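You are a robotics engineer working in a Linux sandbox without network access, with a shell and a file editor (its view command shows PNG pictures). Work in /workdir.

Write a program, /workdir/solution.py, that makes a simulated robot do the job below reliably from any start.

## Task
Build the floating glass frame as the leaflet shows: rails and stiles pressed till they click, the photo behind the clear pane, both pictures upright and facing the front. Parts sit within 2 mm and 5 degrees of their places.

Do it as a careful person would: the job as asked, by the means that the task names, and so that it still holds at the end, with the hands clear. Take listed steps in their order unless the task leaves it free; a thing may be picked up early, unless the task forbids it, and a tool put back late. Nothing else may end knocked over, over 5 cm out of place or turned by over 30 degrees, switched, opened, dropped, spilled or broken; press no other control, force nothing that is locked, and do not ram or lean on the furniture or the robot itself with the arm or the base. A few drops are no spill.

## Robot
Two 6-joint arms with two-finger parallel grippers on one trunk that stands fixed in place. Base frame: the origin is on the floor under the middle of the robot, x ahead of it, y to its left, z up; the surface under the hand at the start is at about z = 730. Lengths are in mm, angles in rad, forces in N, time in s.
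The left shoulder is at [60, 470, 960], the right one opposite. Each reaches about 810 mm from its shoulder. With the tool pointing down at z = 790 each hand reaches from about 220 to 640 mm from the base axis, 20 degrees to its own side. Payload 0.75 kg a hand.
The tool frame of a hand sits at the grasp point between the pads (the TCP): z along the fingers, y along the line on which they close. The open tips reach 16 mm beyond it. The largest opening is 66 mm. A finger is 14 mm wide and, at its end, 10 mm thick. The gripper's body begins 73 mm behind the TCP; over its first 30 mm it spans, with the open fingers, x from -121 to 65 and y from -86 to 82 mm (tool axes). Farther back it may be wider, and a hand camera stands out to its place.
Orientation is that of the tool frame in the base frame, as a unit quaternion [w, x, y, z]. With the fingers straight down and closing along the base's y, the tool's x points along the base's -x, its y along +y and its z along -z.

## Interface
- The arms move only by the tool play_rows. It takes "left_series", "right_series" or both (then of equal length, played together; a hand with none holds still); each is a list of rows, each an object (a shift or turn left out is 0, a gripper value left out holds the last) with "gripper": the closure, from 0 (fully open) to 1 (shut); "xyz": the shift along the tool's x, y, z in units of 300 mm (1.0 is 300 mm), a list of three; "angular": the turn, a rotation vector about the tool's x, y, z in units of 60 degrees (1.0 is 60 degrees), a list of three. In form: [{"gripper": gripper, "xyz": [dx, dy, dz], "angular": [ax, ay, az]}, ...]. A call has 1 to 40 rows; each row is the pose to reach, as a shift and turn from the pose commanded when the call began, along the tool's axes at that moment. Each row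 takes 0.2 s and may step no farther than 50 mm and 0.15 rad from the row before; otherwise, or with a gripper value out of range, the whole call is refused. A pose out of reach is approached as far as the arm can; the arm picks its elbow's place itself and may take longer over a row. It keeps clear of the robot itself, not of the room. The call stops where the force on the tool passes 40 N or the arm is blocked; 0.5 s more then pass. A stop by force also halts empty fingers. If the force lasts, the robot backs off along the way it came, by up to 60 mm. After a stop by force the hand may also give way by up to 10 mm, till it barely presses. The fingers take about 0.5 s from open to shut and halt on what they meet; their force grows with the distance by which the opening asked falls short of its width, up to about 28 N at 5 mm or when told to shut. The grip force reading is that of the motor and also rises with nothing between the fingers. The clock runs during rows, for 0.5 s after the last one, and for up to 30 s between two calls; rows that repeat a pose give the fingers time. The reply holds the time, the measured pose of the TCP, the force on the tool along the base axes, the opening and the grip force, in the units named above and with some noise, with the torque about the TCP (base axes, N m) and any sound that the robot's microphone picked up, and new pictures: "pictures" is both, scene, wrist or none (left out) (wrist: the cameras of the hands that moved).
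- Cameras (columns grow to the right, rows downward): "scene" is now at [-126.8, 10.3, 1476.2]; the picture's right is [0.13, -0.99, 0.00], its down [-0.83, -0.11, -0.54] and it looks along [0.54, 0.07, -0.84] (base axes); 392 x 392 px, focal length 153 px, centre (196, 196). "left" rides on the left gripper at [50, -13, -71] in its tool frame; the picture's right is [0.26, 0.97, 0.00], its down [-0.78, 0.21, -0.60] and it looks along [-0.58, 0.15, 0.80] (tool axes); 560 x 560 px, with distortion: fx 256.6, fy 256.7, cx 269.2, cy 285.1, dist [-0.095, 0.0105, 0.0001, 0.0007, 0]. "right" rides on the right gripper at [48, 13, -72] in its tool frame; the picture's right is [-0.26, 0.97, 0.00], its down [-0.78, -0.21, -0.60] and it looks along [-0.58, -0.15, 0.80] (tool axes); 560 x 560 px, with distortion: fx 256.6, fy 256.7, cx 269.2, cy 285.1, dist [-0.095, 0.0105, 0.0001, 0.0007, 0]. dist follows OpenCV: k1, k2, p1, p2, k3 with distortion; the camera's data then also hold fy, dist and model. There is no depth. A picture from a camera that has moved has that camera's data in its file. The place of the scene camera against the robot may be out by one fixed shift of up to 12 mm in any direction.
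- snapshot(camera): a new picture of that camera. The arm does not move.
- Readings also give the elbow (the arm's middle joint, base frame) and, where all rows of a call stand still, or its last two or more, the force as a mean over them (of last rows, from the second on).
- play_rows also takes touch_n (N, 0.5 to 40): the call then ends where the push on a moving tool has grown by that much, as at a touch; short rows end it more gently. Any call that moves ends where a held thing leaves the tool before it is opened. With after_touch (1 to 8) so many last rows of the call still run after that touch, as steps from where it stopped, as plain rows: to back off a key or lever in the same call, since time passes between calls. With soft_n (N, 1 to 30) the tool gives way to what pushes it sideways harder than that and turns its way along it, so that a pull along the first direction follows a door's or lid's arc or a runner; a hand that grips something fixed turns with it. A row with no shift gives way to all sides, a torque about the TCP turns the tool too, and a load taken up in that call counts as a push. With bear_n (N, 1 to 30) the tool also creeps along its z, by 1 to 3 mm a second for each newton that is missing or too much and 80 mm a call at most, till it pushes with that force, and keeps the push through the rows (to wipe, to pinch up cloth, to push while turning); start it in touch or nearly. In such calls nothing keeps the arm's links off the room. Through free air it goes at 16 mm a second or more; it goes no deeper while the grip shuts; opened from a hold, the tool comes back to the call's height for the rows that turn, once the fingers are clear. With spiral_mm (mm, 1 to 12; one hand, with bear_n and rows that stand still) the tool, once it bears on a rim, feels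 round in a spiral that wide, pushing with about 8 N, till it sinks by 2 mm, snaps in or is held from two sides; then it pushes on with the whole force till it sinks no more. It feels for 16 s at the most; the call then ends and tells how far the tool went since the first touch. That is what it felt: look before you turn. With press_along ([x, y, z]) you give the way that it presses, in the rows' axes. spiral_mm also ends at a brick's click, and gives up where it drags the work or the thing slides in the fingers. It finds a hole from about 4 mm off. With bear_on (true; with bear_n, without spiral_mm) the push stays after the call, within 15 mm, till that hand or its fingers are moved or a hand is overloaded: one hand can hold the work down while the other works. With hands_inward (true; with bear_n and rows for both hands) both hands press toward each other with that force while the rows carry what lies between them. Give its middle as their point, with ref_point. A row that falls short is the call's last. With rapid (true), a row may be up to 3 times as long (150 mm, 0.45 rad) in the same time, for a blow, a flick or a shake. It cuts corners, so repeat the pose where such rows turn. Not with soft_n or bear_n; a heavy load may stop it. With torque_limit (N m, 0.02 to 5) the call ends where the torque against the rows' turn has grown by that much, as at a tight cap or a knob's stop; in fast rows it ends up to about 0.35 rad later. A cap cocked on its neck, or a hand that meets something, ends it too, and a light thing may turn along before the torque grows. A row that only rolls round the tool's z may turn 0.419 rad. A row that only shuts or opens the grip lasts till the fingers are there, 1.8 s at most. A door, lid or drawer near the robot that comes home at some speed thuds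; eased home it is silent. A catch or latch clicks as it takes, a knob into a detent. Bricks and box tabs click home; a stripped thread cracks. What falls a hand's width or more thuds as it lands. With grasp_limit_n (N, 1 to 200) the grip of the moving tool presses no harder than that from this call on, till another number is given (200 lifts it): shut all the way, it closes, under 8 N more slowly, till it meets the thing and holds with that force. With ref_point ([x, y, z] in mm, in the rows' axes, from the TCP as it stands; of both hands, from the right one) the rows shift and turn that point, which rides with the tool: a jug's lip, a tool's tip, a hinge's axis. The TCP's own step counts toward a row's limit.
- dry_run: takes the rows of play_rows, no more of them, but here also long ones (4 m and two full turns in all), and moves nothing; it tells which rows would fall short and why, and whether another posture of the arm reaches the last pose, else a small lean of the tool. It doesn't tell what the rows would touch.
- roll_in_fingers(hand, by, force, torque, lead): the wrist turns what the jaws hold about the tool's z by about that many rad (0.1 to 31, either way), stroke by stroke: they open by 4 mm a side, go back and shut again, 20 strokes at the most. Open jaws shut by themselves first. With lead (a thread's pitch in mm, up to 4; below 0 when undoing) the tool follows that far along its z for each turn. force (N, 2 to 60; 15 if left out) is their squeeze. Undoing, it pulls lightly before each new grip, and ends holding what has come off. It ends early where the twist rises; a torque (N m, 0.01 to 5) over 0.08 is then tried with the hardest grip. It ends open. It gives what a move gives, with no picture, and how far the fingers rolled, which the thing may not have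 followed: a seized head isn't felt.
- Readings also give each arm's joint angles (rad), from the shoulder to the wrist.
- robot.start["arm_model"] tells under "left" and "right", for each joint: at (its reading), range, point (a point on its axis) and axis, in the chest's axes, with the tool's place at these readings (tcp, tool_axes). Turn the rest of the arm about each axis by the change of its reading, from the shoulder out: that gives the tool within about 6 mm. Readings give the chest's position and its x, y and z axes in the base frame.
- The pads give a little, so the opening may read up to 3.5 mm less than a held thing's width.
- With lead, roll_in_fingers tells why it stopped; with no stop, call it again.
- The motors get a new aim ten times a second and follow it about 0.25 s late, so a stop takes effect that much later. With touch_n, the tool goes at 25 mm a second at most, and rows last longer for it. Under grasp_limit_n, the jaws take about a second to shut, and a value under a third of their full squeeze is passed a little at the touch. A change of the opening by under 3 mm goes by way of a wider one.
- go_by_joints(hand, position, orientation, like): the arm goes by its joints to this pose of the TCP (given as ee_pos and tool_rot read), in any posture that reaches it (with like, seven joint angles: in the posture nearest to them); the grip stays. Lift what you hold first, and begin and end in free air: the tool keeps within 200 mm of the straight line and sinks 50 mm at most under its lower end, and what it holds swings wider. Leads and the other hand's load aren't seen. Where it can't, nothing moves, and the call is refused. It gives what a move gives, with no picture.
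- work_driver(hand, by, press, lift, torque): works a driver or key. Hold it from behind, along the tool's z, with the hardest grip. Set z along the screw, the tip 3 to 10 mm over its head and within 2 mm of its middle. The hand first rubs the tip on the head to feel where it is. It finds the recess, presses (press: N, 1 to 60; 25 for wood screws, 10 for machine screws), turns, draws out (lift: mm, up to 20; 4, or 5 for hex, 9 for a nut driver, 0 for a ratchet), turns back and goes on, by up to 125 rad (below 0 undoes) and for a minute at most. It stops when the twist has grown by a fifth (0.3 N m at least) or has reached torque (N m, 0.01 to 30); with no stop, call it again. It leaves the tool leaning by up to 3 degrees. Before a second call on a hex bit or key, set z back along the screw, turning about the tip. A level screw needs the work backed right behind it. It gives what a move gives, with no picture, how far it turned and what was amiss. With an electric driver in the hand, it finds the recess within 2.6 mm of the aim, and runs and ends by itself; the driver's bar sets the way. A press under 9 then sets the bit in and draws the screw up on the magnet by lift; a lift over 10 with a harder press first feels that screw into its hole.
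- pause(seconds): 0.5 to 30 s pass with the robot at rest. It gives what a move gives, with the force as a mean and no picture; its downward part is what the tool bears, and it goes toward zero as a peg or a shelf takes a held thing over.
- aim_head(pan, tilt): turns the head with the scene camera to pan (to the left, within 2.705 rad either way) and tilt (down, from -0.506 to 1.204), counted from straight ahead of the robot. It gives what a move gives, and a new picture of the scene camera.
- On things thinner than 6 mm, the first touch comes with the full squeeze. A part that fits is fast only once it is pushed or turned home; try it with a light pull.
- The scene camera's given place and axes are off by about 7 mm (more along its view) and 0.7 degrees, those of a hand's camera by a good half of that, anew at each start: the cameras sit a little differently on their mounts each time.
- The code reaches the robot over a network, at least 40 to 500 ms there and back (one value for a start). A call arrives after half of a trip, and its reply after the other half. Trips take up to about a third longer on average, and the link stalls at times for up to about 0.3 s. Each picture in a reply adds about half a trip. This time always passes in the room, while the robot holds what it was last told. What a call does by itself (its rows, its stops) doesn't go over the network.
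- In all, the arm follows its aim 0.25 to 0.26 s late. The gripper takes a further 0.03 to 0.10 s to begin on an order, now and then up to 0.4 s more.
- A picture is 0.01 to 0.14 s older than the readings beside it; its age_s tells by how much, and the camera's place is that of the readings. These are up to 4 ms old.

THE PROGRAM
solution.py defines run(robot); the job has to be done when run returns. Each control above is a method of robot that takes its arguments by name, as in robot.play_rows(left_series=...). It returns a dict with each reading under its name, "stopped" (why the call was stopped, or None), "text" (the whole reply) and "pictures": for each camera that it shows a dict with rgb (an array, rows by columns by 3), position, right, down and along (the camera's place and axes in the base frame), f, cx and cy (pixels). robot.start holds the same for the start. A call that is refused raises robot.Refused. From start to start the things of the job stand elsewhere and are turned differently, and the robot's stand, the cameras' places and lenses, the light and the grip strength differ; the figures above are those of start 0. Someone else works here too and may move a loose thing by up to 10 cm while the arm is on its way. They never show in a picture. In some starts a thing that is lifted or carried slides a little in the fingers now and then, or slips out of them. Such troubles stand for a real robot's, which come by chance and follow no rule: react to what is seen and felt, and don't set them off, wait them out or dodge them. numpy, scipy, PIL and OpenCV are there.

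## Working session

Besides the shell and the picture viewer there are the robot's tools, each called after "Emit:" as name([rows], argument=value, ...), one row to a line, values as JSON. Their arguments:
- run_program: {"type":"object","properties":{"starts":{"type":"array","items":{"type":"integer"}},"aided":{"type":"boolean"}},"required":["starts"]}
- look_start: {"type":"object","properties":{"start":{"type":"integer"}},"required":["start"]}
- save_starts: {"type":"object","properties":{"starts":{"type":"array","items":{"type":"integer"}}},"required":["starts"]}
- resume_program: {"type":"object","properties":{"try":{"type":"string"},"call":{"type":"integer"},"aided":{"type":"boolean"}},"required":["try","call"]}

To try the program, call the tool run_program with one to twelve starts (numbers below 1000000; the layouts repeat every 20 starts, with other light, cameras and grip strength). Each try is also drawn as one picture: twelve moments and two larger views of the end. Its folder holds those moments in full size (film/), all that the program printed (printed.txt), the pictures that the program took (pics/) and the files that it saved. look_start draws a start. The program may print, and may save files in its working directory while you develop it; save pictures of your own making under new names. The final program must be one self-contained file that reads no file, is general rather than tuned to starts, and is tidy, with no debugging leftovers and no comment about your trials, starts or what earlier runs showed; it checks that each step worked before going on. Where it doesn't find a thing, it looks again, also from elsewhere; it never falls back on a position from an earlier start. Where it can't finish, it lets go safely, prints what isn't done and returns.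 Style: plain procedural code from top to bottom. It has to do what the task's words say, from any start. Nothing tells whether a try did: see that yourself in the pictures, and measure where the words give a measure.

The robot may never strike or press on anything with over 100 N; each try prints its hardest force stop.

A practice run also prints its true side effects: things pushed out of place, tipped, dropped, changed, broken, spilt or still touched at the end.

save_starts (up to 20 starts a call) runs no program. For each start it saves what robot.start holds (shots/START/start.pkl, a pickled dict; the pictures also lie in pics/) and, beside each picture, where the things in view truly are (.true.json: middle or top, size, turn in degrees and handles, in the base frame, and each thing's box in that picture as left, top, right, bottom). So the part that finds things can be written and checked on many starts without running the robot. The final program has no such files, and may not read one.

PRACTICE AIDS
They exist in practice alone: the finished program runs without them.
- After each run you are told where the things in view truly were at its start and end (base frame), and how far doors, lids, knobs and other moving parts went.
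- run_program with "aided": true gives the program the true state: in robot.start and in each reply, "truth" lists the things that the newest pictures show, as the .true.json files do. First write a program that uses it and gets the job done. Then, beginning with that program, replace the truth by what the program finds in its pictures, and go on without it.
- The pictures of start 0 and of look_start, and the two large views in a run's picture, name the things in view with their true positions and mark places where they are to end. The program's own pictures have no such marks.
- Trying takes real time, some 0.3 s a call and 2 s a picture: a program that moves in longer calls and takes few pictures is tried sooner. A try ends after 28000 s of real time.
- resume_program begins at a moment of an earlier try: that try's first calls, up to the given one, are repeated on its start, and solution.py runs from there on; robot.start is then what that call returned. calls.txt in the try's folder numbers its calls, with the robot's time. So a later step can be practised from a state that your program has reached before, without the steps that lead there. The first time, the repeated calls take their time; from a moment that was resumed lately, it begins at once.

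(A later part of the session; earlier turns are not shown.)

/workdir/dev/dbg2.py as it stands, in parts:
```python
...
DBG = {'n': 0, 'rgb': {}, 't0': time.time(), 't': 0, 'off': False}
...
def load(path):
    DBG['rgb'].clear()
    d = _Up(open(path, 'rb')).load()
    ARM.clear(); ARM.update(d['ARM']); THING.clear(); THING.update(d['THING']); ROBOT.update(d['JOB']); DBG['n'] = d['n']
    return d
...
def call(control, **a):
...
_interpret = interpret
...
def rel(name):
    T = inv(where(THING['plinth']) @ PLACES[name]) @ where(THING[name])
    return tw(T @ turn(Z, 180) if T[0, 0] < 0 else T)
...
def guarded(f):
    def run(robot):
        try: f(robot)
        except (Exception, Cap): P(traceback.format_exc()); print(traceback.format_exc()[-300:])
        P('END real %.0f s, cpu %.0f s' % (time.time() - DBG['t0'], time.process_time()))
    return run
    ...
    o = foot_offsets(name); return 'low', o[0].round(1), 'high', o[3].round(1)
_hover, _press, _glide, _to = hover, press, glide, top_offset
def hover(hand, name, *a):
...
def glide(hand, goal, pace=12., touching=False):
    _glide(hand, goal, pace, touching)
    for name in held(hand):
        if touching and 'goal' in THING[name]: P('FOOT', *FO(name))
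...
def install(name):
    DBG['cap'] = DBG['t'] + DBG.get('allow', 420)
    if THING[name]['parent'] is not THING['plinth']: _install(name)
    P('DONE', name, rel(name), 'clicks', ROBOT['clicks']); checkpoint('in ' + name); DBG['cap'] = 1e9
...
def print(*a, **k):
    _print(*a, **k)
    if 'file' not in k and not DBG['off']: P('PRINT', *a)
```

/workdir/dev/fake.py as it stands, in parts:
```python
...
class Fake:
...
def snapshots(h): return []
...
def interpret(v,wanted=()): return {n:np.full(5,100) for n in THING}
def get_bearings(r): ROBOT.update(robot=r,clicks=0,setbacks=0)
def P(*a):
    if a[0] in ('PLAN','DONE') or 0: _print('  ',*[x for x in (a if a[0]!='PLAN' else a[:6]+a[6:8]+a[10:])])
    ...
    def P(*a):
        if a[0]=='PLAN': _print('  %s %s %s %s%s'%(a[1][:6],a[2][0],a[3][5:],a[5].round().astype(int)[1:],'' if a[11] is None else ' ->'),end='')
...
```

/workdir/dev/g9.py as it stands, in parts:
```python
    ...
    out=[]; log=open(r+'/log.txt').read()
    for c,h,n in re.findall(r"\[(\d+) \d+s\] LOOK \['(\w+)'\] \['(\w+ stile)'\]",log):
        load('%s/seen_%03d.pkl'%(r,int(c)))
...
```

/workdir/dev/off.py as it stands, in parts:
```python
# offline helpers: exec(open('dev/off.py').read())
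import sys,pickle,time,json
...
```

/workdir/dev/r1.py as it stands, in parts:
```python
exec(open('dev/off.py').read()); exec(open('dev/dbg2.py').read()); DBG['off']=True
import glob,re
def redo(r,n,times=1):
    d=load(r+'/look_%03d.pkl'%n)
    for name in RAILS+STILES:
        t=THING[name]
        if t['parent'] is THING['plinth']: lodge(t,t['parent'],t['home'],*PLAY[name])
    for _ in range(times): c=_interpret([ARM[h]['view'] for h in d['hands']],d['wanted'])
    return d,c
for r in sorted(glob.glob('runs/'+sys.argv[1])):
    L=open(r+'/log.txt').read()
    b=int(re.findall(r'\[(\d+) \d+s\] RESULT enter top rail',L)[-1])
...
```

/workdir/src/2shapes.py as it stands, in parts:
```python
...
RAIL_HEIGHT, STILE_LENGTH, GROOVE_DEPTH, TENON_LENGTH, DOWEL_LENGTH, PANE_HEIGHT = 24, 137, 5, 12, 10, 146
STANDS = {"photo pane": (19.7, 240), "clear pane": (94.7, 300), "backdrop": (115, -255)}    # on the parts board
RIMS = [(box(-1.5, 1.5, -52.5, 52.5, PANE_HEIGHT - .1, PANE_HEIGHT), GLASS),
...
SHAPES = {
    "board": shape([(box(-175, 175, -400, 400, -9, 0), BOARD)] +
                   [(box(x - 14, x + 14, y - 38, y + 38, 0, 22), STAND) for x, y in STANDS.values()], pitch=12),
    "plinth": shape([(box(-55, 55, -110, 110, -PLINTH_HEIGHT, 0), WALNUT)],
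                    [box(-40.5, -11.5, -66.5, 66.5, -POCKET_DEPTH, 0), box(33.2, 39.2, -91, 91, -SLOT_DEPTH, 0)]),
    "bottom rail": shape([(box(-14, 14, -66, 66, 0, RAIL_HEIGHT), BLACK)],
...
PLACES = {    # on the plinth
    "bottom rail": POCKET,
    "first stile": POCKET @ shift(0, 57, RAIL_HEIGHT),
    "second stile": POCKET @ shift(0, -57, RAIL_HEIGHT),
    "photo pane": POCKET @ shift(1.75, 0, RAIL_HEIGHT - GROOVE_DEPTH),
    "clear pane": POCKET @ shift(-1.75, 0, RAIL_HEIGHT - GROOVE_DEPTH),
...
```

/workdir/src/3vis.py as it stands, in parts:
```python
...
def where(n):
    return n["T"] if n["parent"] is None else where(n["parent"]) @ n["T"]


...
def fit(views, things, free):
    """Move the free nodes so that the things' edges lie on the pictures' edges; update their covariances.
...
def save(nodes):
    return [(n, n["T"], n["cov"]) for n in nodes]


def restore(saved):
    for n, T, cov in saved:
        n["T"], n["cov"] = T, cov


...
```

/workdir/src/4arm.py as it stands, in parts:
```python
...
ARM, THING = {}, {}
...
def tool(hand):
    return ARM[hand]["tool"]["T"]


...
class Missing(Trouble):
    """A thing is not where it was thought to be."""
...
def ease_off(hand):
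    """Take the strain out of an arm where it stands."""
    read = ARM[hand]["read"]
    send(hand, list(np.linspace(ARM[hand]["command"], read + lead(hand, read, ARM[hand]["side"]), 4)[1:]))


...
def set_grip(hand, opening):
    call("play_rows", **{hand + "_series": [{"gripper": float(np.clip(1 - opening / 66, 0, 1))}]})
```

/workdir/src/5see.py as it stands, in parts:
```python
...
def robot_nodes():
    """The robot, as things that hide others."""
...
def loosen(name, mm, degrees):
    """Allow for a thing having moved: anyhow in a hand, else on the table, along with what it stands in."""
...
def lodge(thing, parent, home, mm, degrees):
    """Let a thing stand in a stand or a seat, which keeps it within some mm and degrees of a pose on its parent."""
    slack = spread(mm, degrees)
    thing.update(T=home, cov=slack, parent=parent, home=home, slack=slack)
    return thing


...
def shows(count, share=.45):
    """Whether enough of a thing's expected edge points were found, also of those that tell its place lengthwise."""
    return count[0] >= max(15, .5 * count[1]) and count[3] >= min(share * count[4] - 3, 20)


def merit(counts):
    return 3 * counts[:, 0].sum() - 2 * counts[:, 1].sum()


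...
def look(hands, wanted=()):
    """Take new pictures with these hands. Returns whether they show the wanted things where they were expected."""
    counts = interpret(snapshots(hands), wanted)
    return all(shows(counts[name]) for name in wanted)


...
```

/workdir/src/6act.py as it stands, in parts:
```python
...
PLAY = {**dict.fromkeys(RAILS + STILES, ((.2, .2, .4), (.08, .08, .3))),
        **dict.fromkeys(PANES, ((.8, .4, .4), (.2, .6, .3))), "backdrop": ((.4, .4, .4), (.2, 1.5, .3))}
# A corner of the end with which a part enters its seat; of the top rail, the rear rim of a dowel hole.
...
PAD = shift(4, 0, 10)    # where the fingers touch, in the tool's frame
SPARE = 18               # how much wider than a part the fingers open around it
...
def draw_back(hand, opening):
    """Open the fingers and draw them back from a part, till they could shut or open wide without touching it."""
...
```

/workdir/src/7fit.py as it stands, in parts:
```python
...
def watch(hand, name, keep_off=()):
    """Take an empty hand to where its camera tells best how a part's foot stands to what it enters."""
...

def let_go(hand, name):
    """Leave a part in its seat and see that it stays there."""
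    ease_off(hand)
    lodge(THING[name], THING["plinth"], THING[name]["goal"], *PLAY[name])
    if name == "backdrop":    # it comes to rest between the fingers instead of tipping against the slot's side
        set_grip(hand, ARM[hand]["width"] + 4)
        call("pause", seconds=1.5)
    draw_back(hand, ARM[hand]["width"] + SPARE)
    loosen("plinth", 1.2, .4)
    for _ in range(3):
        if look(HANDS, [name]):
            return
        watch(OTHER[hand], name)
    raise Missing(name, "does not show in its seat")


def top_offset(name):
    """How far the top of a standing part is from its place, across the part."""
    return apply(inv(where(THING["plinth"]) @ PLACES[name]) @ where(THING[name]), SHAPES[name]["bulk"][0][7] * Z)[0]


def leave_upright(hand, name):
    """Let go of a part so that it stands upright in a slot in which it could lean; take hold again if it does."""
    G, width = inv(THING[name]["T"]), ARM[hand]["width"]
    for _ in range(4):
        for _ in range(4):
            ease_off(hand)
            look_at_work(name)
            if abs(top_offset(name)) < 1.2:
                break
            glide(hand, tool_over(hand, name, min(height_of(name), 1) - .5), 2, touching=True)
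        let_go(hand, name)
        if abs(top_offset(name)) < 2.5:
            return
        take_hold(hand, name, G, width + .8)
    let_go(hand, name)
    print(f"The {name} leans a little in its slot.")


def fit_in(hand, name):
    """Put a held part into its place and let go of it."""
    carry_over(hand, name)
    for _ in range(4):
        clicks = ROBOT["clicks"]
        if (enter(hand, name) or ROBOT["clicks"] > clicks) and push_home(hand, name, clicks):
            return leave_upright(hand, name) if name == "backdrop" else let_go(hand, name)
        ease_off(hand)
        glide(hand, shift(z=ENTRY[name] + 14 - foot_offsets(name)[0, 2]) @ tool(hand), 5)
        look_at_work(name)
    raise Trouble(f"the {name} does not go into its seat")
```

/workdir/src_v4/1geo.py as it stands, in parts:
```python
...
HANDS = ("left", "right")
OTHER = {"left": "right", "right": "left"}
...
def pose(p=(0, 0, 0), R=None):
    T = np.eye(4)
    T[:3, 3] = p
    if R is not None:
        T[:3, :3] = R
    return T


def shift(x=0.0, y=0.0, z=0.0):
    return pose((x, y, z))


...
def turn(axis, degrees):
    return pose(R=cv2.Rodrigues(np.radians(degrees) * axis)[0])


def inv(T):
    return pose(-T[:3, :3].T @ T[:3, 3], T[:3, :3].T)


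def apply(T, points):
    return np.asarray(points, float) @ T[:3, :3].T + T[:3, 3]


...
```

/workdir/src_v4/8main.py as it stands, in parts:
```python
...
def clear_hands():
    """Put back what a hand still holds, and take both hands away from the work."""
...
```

View /workdir/pics/a.png

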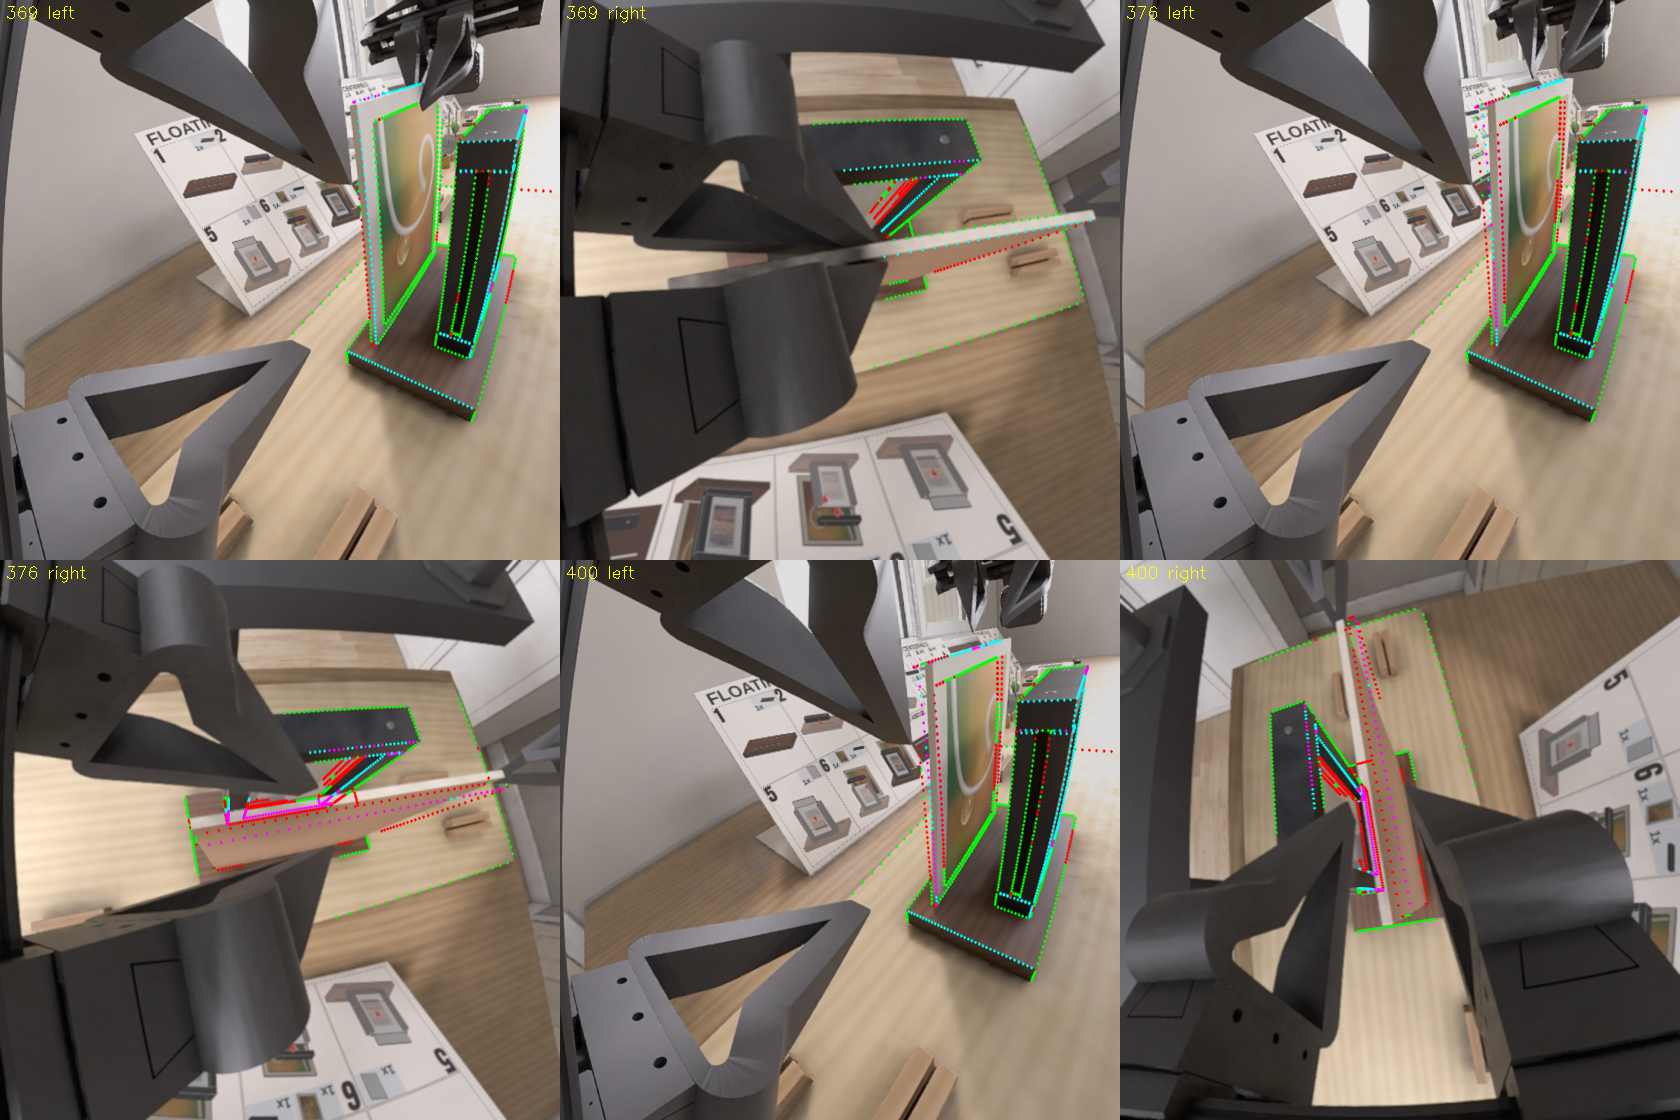

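```bash
cd /workdir && cat > dev/r2.py <<'EOF'
exec(open('dev/off.py').read()); exec(open('dev/dbg2.py').read()); DBG['off']=True
import glob,re
def tilts(r,n):
    out=[]
    for a in (-2.6,-1.3,0,1.3,2.6):
        d=load(r+'/look_%03d.pkl'%n); t=THING['backdrop']
        lodge(t,t['parent'],PLACES['backdrop']@turn(Y,a),(.4,.8,.4),(.2,.6,.3))
        c=_interpret([ARM[h]['view'] for h in d['hands']],['backdrop'])
        out.append((c['backdrop'][0],c['backdrop'][1],rel('backdrop')))
    return out
for r in sorted(glob.glob('runs/'+sys.argv[1])):
    L=open(r+'/log.txt').read()
    for m in re.finditer(r'BEGIN let_go backdrop',L):
        pre=re.findall(r'REL backdrop (low.*?) plinth',L[:m.start()])[-1]
        n=int(re.search(r'\[(\d+) \d+s\] LOOK',L[m.end():]).group(1))
        ats=re.findall(r' ([lr]) \d+  at \[([^\]]*)\]',L[m.end():])[:3]
        o=tilts(r,n); b=max(o,key=lambda x:3*x[0]-2*x[1])
        p=[np.array(a[1].split(),float) for a in ats]
        print(r[-12:],n,ats[0][0],re.sub(' +',' ',pre),'dx',(p[1]-p[0])[[0,2]].round(1),'|',' '.join('%.1f:%d/%d'%(x[2][4],x[0],x[1]) for x in o),'=> %.1f'%b[2][4],flush=True)
EOF
(python dev/r2.py '026_*' > /tmp/a.txt &  python dev/r2.py '027_*' > /tmp/b.txt; wait); cat /tmp/a.txt /tmp/b.txt
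```

```text
/026_start70 638 r low [-1.5 -0.2 1.1] z [1.1 1.4 1.5] rot [ 0.1 0.2 -0.1] seat [0. 0. 0.] dx [0.1 1.3] | -2.7:263/330 -1.9:187/290 -0.4:165/249 0.3:153/213 2.6:143/242 => -2.7
/026_start70 660 r low [-1.1 -0.3 3.5] z [3.5 3.8 3.8] rot [0.1 0.2 0.1] seat [0. 0. 0.] dx [-0.3  0.5] | -1.3:170/288 -0.2:169/258 -0.1:168/255 1.2:194/208 2.5:185/229 => 1.2
/026_start71 436 r low [-0.3 0.3 2.1] z [2.1 2.5 2.5] rot [-0.1 -0.1 0.2] seat [0. 0. 0.] dx [-0.1  1.9] | -2.6:259/298 -2.5:261/298 -2.0:254/307 -0.2:227/353 -0.0:222/350 => -2.5
/026_start71 461 r low [-0.3 -0.6 1.3] z [1.3 2.3 2.3] rot [-0.3 -0.1 0.2] seat [0. 0. 0.] dx [-0.4 -0.1] | -0.0:358/375 -0.1:357/373 0.0:356/373 0.1:355/371 0.5:307/358 => -0.1
/026_start80 440 r low [-1.1 0.8 1.6] z [1.6 2.5 2.5] rot [ 0.3 0.1 -0.1] seat [0. 0. 0.] dx [0.2 0. ] | -3.2:167/288 -1.5:183/299 0.1:283/314 0.1:281/318 0.6:245/311 => 0.1
/026_start81 418 r low [-1. 0.2 2.4] z [2.4 2.8 2.8] rot [-0.1 -0. 0. ] seat [0. 0. 0.] dx [ 0.2 -0.1] | -1.5:334/379 -1.5:333/378 0.5:179/313 0.7:204/346 0.8:178/314 => -1.5
/026_start81 438 r low [-1. 1.2 3.6] z [3.7 4.9 4.9] rot [0.4 0.4 0. ] seat [0. 0. 0.] dx [0.9 0.7] | -1.6:351/396 -1.6:349/394 -1.6:349/394 1.0:182/315 2.4:182/351 => -1.6
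/026_start81 461 r low [-0.9 0.5 4.6] z [4.7 4.7 4.8] rot [ 0. 0.4 -0.1] seat [0. 0. 0.] dx [ 0.5 -0.1] | -2.3:345/398 -2.3:347/399 -0.1:178/333 0.5:177/327 -2.2:346/398 => -2.3
/026_start81 482 r low [-1. 0.3 1.8] z [1.8 2.3 2.3] rot [ 0.2 0.1 -0.2] seat [0. 0. 0.] dx [ 0.4 -1.5] | -1.0:246/343 0.2:339/362 0.2:343/366 0.2:343/366 2.2:239/377 => 0.2
/026_start83 450 r low [-0.3 6.1 5.9] z [5.9 6. 6.1] rot [ 0. -0.5 0.4] seat [0. 0. 0.] dx [ 0.6 -0.1] | -0.1:286/355 -0.0:312/352 -0.0:311/351 0.0:311/351 1.9:204/326 => -0.0
/026_start84 454 l low [-0.1 -1.3 1.8] z [1.8 3.3 3.3] rot [-0.5 -0. -0. ] seat [0. 0. 0.] dx [-0.2  0.2] | -0.0:345/360 -0.0:346/361 0.0:346/361 0.0:345/360 1.0:269/375 => -0.0
/026_start86 458 l low [-0.1 1.6 1.4] z [1.4 1.7 1.8] rot [0.1 0.3 0. ] seat [0. 0. 0.] dx [0. 0.] | 1.9:338/360 0.7:276/400 1.7:309/367 1.9:337/355 1.9:337/355 => 1.9
/026_start86 485 l low [0.4 1.7 1.6] z [1.6 1.7 1.7] rot [0. 0.1 0.2] seat [0. 0. 0.] dx [-0.5  2.4] | -2.5:408/460 -2.5:401/449 -0.8:255/420 -1.0:235/397 -0.7:218/398 => -2.5
/026_start86 505 l low [-0.3 1.5 2.6] z [2.6 3.4 3.4] rot [0.2 0. 0. ] seat [0. 0. 0.] dx [-0.2  2.6] | -2.8:389/445 -1.4:256/415 -1.2:261/422 -1.3:258/413 -0.7:212/395 => -2.8
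/026_start86 525 l low [-0.8 1.2 2.9] z [2.9 3.2 3.3] rot [-0.1 0.3 0.4] seat [0. 0. 0.] dx [0.2 1.2] | 1.6:347/371 1.5:328/384 1.6:347/373 1.6:347/373 1.6:348/373 => 1.6
/026_start86 538 l low [-0.8 1.2 2.9] z [2.9 3.2 3.3] rot [-0.1 0.3 0.4] seat [0. 0. 0.] dx [ 0.3 -0. ] | 1.8:365/397 1.0:312/404 1.0:312/403 1.9:365/397 1.9:365/397 => 1.8
/026_start88 392 r low [ 0.4 -0.8 1. ] z [1. 1.4 1.5] rot [ 0.2 0.1 -0. ] seat [0. 0. 0.] dx [0.  0.1] | -2.1:362/397 -2.0:362/397 -2.0:361/397 -2.0:360/396 -0.8:230/353 => -2.1
/026_start88 415 r low [-0.3 -1.6 1.3] z [1.3 3.2 3.2] rot [-0.6 -0.2 0.2] seat [0. 0. 0.] dx [ 0.  -0.1] | 2.5:414/443 2.5:413/442 2.5:388/417 2.5:414/443 2.5:414/443 => 2.5
/026_start88 440 r low [-0.1 -1. 0.8] z [0.8 1. 1. ] rot [-0.1 0.1 0.2] seat [0. 0. 0.] dx [0.1 0.3] | -2.1:357/392 -2.0:358/393 -2.0:358/393 -2.0:360/394 -0.1:214/360 => -2.0
/026_start88 471 r low [ 0.3 -0.2 1.6] z [1.6 1.6 1.6] rot [0. 0.1 0. ] seat [0. 0. 0.] dx [ 0.7 -0.4] | -1.9:359/395 -1.9:360/396 -1.8:360/396 -1.8:359/394 -0.0:209/354 => -1.8
/026_start88 485 r low [ 0.3 -0.2 1.6] z [1.6 1.6 1.6] rot [0. 0.1 0. ] seat [0. 0. 0.] dx [0.  0.3] | -1.8:342/378 -1.8:343/378 -1.8:343/378 -0.8:235/357 -0.4:229/359 => -1.8
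/026_start94 409 r low [-1.9 -0.7 1.1] z [1.2 1.4 1.4] rot [-0.1 0.4 0.1] seat [0. 0. 0.] dx [-0.5  0.1] | -1.4:169/328 -1.4:167/325 0.7:160/248 1.6:193/245 2.7:234/246 => 2.7
/026_start94 429 r low [-1.3 -0.4 0.9] z [0.9 1.2 1.2] rot [-0.1 0.1 0.2] seat [0. 0. 0.] dx [-0.2  0.4] | -0.7:193/271 -0.1:163/263 0.9:190/248 2.0:272/291 2.1:272/292 => 2.0
/026_start94 449 r low [-0.8 0. 0.8] z [0.8 1.3 1.3] rot [-0.2 0.3 -0.4] seat [0. 0. 0.] dx [0.1 0.1] | -2.0:276/331 -2.0:276/331 -0.8:230/326 1.4:203/310 2.8:184/256 => -2.0
/026_start94 478 r low [-1.5 -0. 0.7] z [0.7 1.1 1.1] rot [-0.2 -0. 0.2] seat [0. 0. 0.] dx [0.2 0.2] | -1.8:206/313 -1.4:212/306 0.0:280/312 0.9:241/290 2.8:180/244 => 0.0
/026_start95 462 r low [-0.6 -0.3 0.8] z [0.8 1.3 1.4] rot [ 0.2 0.3 -0.2] seat [0. 0. 0.] dx [ 0.  -0.1] | -0.3:319/418 0.0:348/398 0.1:348/398 0.1:349/398 1.4:230/354 => 0.1
/026_start97 471 r low [0.2 0.6 1.4] z [1.4 2.3 2.3] rot [0.3 0.3 0.3] seat [0. 0. 0.] dx [ 0.2 -0.7] | -2.6:312/397 -2.5:312/397 -2.4:366/445 -0.0:183/362 -2.4:363/442 => -2.4
/026_start97 494 r low [-0.2 0.7 1.6] z [1.7 2.6 2.7] rot [0.3 0.3 0. ] seat [0. 0. 0.] dx [ 0.  -0.1] | -1.4:313/395 -1.4:313/395 0.2:198/363 1.6:165/323 -1.1:337/414 => -1.1
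/026_start97 516 r low [-0.4 0.1 3.9] z [3.9 4.7 4.7] rot [ 0.3 -0.1 -0. ] seat [0. 0. 0.] dx [-0.6 -0.3] | 1.6:359/380 1.1:281/347 1.5:357/380 1.5:357/380 2.9:213/324 => 1.6
/026_start97 537 r low [-0.4 -0.8 2.2] z [2.2 2.3 2.3] rot [-0. 0. 0.1] seat [0. 0. 0.] dx [-0.2  0.5] | 0.0:329/389 -0.0:331/390 0.0:331/390 0.0:330/389 3.2:163/307 => -0.0
/026_start99 441 r low [-0.6 1.3 1.8] z [1.9 3.7 3.7] rot [ 0.6 0.3 -0.1] seat [0. 0. 0.] dx [0.1 0.2] | -2.6:322/377 -2.6:323/378 -1.2:211/347 -1.2:209/348 -1.1:212/350 => -2.6
/026_start99 463 r low [-0.1 -1.1 1.5] z [1.5 2.1 2.1] rot [-0.2 -0.2 -0.1] seat [0. 0. 0.] dx [-0.2  0.8] | -0.1:311/351 -0.1:328/350 -0.0:328/350 -0.0:328/350 2.2:200/341 => -0.1
027_start100 439 r low [-0. -1.2 1.3] z [1.3 2.2 2.3] rot [0.3 0.3 0.1] dx [-0.4 -0.3] | -0.3:228/297 0.0:268/300 0.0:268/300 0.1:268/300 1.9:168/283 => 0.0
027_start102 534 r low [ 0.4 -1.7 1.3] z [1.3 2.9 2.9] rot [-0.5 0.1 -0.1] dx [-0.1  1.1] | 0.0:335/356 0.0:338/359 0.0:338/359 0.1:340/360 1.9:201/329 => 0.1
027_start105 411 r low [ 0.1 -0.8 0.6] z [0.6 1.4 1.4] rot [-0.3 0.1 -0.1] dx [-0.6  1.2] | -0.5:275/353 0.1:314/348 0.1:315/348 0.1:315/348 0.1:315/348 => 0.1
027_start106 386 l low [-0.4 1. 1.2] z [1.2 1.4 1.4] rot [-0. 0.1 0.2] dx [-1.   0.4] | 1.7:379/391 1.7:372/384 1.7:373/385 1.8:374/386 1.8:375/387 => 1.7
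027_start106 420 l low [-14.5 -11.7 -7.4] z [-7.3 -2.8 -2.6] rot [-1.5 1.9 -0.3] dx [0.6 0.5] | -2.8:47/80 -2.7:47/80 -2.8:48/81 -2.8:48/81 2.6:20/111 => -2.8
027_start106 450 l low [-2.6 -3.4 -0.5] z [-0.5 0.2 0.2] rot [ 0.2 0.1 -0.4] dx [ 0.  -0.1] | -2.6:18/109 1.9:35/40 2.0:35/40 2.1:35/40 2.2:35/39 => 2.2
027_start106 483 l low [-6.3 -0.1 0.3] z [0.3 2.7 2.7] rot [ 0.8 0.1 -0.1] dx [0.4 0.2] | -2.1:44/53 -2.0:44/53 -2.2:41/52 -2.1:35/51 2.6:12/38 => -2.1
027_start106 498 l low [-6.3 -0.1 0.3] z [0.3 2.7 2.7] rot [ 0.8 0.1 -0.1] dx [0.3 0.2] | -2.3:51/80 -2.3:51/80 -2.3:51/80 -2.3:50/78 -2.3:51/80 => -2.3
027_start107 376 r low [-0.5 0.5 1.4] z [1.4 1.7 1.7] rot [ 0.1 0.1 -0.2] dx [-0.3  1. ] | -2.7:323/382 -2.7:329/382 -0.7:185/347 -0.2:188/332 -2.8:330/383 => -2.8
027_start107 400 r low [0. 0.1 4.9] z [4.9 5.7 5.7] rot [ 0.2 -0.1 -0.1] dx [0.  0.7] | -2.2:333/380 -2.1:346/393 0.1:184/336 0.6:188/329 2.1:164/328 => -2.1
027_start109 410 l low [ 0.1 -0.5 1.1] z [1.2 1.6 1.6] rot [0.2 0.3 0. ] dx [0.2 0.6] | 0.1:417/443 0.1:413/440 0.1:413/442 0.2:414/443 0.9:370/465 => 0.1
027_start110 364 r low [ 0.3 -1.3 1.3] z [1.3 1.8 1.8] rot [-0.2 0. -0. ] dx [-0.5  0.8] | -0.8:260/408 0.1:334/416 0.1:333/415 0.2:334/416 1.7:207/351 => 0.1
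027_start112 427 r low [-0.5 0.6 1.9] z [1.9 2.4 2.4] rot [ 0.2 0.3 -0. ] dx [0.1 0.3] | -1.9:341/386 -1.9:341/386 -1.9:341/386 0.6:185/308 1.1:167/294 => -1.9
027_start112 449 r low [-0.5 1.1 3.9] z [3.9 4.1 4.1] rot [ 0.1 0.4 -0.1] dx [0.5 4.1] | -0.8:171/336 -0.3:179/327 2.1:273/317 2.1:303/316 2.2:303/316 => 2.1
027_start112 471 r low [-1.1 1.1 1.9] z [1.9 2.3 2.4] rot [ 0.2 0.2 -0.3] dx [-0.2  0.4] | -0.1:285/361 0.0:289/355 0.1:322/339 0.1:322/339 2.2:199/326 => 0.1
027_start113 370 l low [-0.3 -1.1 1.7] z [1.7 3.6 3.6] rot [-0.6 0.1 -0.2] dx [-0.3  1. ] | 1.1:309/330 1.1:308/332 1.1:310/332 1.1:310/332 1.2:310/331 => 1.2
027_start116 392 r low [-1.1 0.3 1.6] z [1.6 2.1 2.1] rot [ 0.2 0.4 -0.2] dx [-0.1 -0.2] | -2.7:242/275 -2.6:243/273 -1.9:198/244 1.1:149/262 2.6:163/315 => -2.6
027_start116 414 r low [-0.3 -0.5 1.7] z [1.7 1.7 1.7] rot [ 0. 0.1 -0. ] dx [-0.1 -0.3] | -3.0:157/260 0.1:242/257 0.1:242/257 0.1:242/257 2.5:199/339 => 0.1
027_start118 361 r low [-0.1 -1.9 2.2] z [2.2 2.6 2.6] rot [-0.2 -0.1 0.1] dx [-0.3  0.1] | -2.6:310/381 -2.6:310/381 -2.6:277/380 1.8:173/340 3.3:173/326 => -2.6
027_start118 384 r low [ 0.2 -1.6 1. ] z [1. 1.6 1.6] rot [0.2 0.3 0.1] dx [0.2 0.1] | 0.7:277/334 1.0:319/342 1.0:320/345 1.1:320/345 1.1:319/345 => 1.0
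027_start118 412 r low [ 0.4 -1. 1.3] z [1.3 1.9 1.9] rot [-0.2 0. -0.1] dx [0.2 0.3] | 0.1:329/354 0.1:329/354 0.1:325/352 0.1:328/354 1.2:217/336 => 0.1
```

```bash
cd /workdir && cp -r src src_v5 && cat dev/ed.py
python - <<'EOF'
import re
p='src/7fit.py'; s=open(p).read()
a=s.index('def let_go'); b=s.index('def fit_in')
s=s[:a]+'''def let_go(hand, name):
    """Leave a part in its seat and see that it stays there."""
    ease_off(hand)
    lodge(THING[name], THING["plinth"], THING[name]["goal"], *PLAY[name])
    draw_back(hand, ARM[hand]["width"] + SPARE)
    loosen("plinth", 1.2, .4)
    for _ in range(3):
        if look(HANDS, [name]):
            return
        watch(OTHER[hand], name)
    raise Missing(name, "does not show in its seat")


def lean_of(name):
    """Look how far the top of a part that stands loose in a slot is from its place. Several leans are tried."""
    thing, views, tries = THING[name], snapshots(HANDS), []
    interpret(views)
    free = [thing] + [ARM[hand]["tool"] for hand in HANDS]
    before, home = save(free), PLACES[name] @ shift(y=thing["T"][1, 3])
    for degrees in (-2.4, -1.2, 0, 1.2, 2.4):
        lodge(thing, THING["plinth"], home @ turn(Y, degrees), *PLAY[name])
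        counts = fit(views, [thing] + [other for other in THING.values() if other is not thing] + robot_nodes(), free)
        tries.append((merit(counts), shows(counts[0]), thing["T"]))
        restore(before)
    _, found, T = max(tries, key=lambda t: t[0])
    lodge(thing, THING["plinth"], T, *PLAY[name])
    return apply(inv(PLACES[name]) @ T, SHAPES[name]["bulk"][0][7] * Z)[0]


def leave_upright(hand, name, gap=2):
    """Steady a part that could lean in its slot between slightly opened fingers, till it stands by itself."""
    width, across = ARM[hand]["width"], where(THING["plinth"])[:3, 0]
    ease_off(hand)
    lodge(THING[name], THING["plinth"], inv(where(THING["plinth"])) @ where(THING[name]), *PLAY[name])
    set_grip(hand, width + 5)
    start = tool(hand)
    for _ in range(8):
        set_grip(hand, width + gap)
        for _ in range(6):
            call("pause", seconds=.5)
            lean = lean_of(name)
            if abs(lean) < 1:
                break
            glide(hand, pose(across * (across @ (tool(hand) - start)[:3, 3] - lean)) @ start, 1)
        set_grip(hand, width + SPARE)
        call("pause", seconds=1)
        if abs(lean_of(name)) < 2:
            break
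    draw_back(hand, width + SPARE)
    if abs(lean_of(name)) > 3:
        print(f"The {name} leans in its slot.")


'''+s[b:]
open(p,'w').write(s)
p='src/6act.py'; s=open(p).read()
s=s.replace('"backdrop": ((.4, .4, .4), (.2, 1.5, .3))}','"backdrop": ((.4, .8, .4), (.2, .6, .3))}')
open(p,'w').write(s)
p='dev/dbg2.py'; s=open(p).read()
s=s.replace('_hover, _press, _glide, _to = hover, press, glide, top_offset','_hover, _press, _glide, _to = hover, press, glide, lean_of')
s=s.replace("""def top_offset(name):
    r = _to(name); P('TOP', round(r, 1)); return r""","""def lean_of(name):
    r = _to(name); P('TOP', r if r is None else round(r, 1), rel(name), 'tool', [apply(inv(where(THING['plinth']) @ PLACES[name]) @ tool(h), PAD[:3, 3]).round(1) for h in HANDS], [ARM[h]['opening'] for h in HANDS]); return r""")
open(p,'w').write(s)
EOF
cat > dev/t17.py <<'EOF'
# practice: backdrop only, repeated releases
def leave_upright(hand, name):
    width, across = ARM[hand]["width"], where(THING["plinth"])[:3, 0]
    DBG['cap'] = 1e9
    rng = np.random.default_rng(int(abs(tool(hand)[0, 3]) * 1000))
    for cycle in range(9):
        gap = (1.2, 2, 3)[cycle % 3]
        ease_off(hand)
        lodge(THING[name], THING["plinth"], inv(where(THING["plinth"])) @ where(THING[name]), *PLAY[name])
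        set_grip(hand, width + 5)
        if cycle == 0: start = tool(hand)
        set_grip(hand, width + gap)
        leans = []
        for k in range(4):
            call("pause", seconds=.5)
            lean = lean_of(name); leans.append(round(lean, 1))
            if abs(lean) < (1 if cycle % 2 else 2.5) or k == 3: break
            glide(hand, pose(across * (across @ (tool(hand) - start)[:3, 3] - lean)) @ start, 1)
        set_grip(hand, width + SPARE)
        call("pause", seconds=1)
        final = lean_of(name)
        print('CYCLE', hand, 'gap', gap, [float(l) for l in leans], '-> %.1f' % final)
        if cycle < 8:
            set_grip(hand, 0)
            glide(hand, pose(across * (across @ (tool(hand) - start)[:3, 3] - leans[-1] + rng.normal(0, 1.5))) @ start, 2)
    draw_back(hand, width + SPARE)
    print('last %.1f' % lean_of(name))
def run(robot):
    get_bearings(robot)
    install('backdrop')
    clear_hands()
run = guarded(run)
EOF
python build.py dbg2 t17 && cat dev/fake.py | head -70
```

```text
def sub(path, old, new, count=1):
    s=open(path).read(); assert s.count(old)>=1, (path, old); open(path,'w').write(s.replace(old,new,count))
def between(path, a, b, new):
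    s=open(path).read(); i=s.index(a); j=s.index(b,i+1) if b else len(s); open(path,'w').write(s[:i]+new+s[j:])
1773 lines
# the whole program on an ideal robot without pictures: fake.py LAYOUT[:x,y] ...
exec(open('dev/c4.py').read())
import io
class Fake:
    class Refused(Exception): pass
    def __init__(s): s.cmd={h:frames(nominal(h),ARM[h]['command'])[-1] for h in HANDS}; s.op={h:66 for h in HANDS}; s.t=0
    def pause(s,seconds): return {'t':s.t,'text':'','stopped':None,'left_contact_force':0,'left_opening':0,'left_ee_pos':frames(nominal('left'),ARM['left']['read'])[-1][:3,3],'left_tool_rot':np.roll(Rotation.from_matrix(frames(nominal('left'),ARM['left']['read'])[-1][:3,:3]).as_quat(),1),'left_opening':s.op['left']}
    def play_rows(s,**a):
        (k,rows),=a.items(); h=k[:-7]; assert 1<=len(rows)<=40; last=np.eye(4); s.t+=.2*len(rows)+1.2; text=''
        for r in rows:
            if 'gripper' in r: s.op[h]=DBG['w'] if r['gripper']==1 else 66*(1-r['gripper']); continue
            T=from_twist(np.r_[np.array(r['xyz'])*300,np.array(r['angular'])*np.pi/3]); mm,dg=apart(last,T); last=T
            assert mm<=50 and dg<=8.59,(mm,dg)
        s.cmd[h]=s.cmd[h]@last; T=DBG.pop('to',None)
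        T=frames(nominal(h),ARM[h]['read'])[-1] if T is None else T
        x,y,z,w=Rotation.from_matrix(T[:3,:3]).as_quat()
        return {'t':s.t,'text':DBG.pop('text',''),'stopped':None,h+'_ee_pos':T[:3,3],h+'_tool_rot':[w,x,y,z],h+'_opening':s.op[h],h+'_contact_force':[0,0,0]}
_p2,_b2,_pk2,_s2=play,bear,pick,send
def send(h,c):
    if 'goal' in DBG: DBG['to']=DBG.pop('goal')
    r=_s2(h,c); return r
def play(h,ps,touching=False):
    c=frames(nominal(h),ps[-1])[-1]; DBG['goal']=c; _p2(h,ps); take_reading(h,c)
def bear(h,steps,*a):
    DBG['goal']=steps[-1][0]
    if steps[-1][1][2]<-9.5: DBG['text']='heard: snap'
    _b2(h,steps,*a)
def pick(name,h,g,stop): DBG['w']=g[2]-.5; _pk2(name,h,g,stop)
def snapshots(h): return []
def keyof(r): return ''
def interpret(v,wanted=()): return {n:np.full(5,100) for n in THING}
def get_bearings(r): ROBOT.update(robot=r,clicks=0,setbacks=0)
def P(*a):
    if a[0] in ('PLAN','DONE') or 0: _print('  ',*[x for x in (a if a[0]!='PLAN' else a[:6]+a[6:8]+a[10:])])
if '-q' in sys.argv:
    def P(*a):
        if a[0]=='PLAN': _print('  %s %s %s %s%s'%(a[1][:6],a[2][0],a[3][5:],a[5].round().astype(int)[1:],'' if a[11] is None else ' ->'),end='')
    def print(*a):
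        if 'its place.' not in a[0]: _print(*a)
for a in sys.argv[1:]:
    if a[0]=='-': continue
    s,_,p=a.partition(':'); setup(int(s),eval(p) if p else None); _print('\nlayout',a,where(THING['plinth'])[:2,3])
    for h in HANDS:
        ARM[h]["command"] = ARM[h]["read"] + lead(h, ARM[h]["read"], np.zeros(6)); calibrate_camera(h,DBG['st']['pictures'][h])
    DBG['t']=0; run(Fake()); _print(' t',round(DBG['t']))
```

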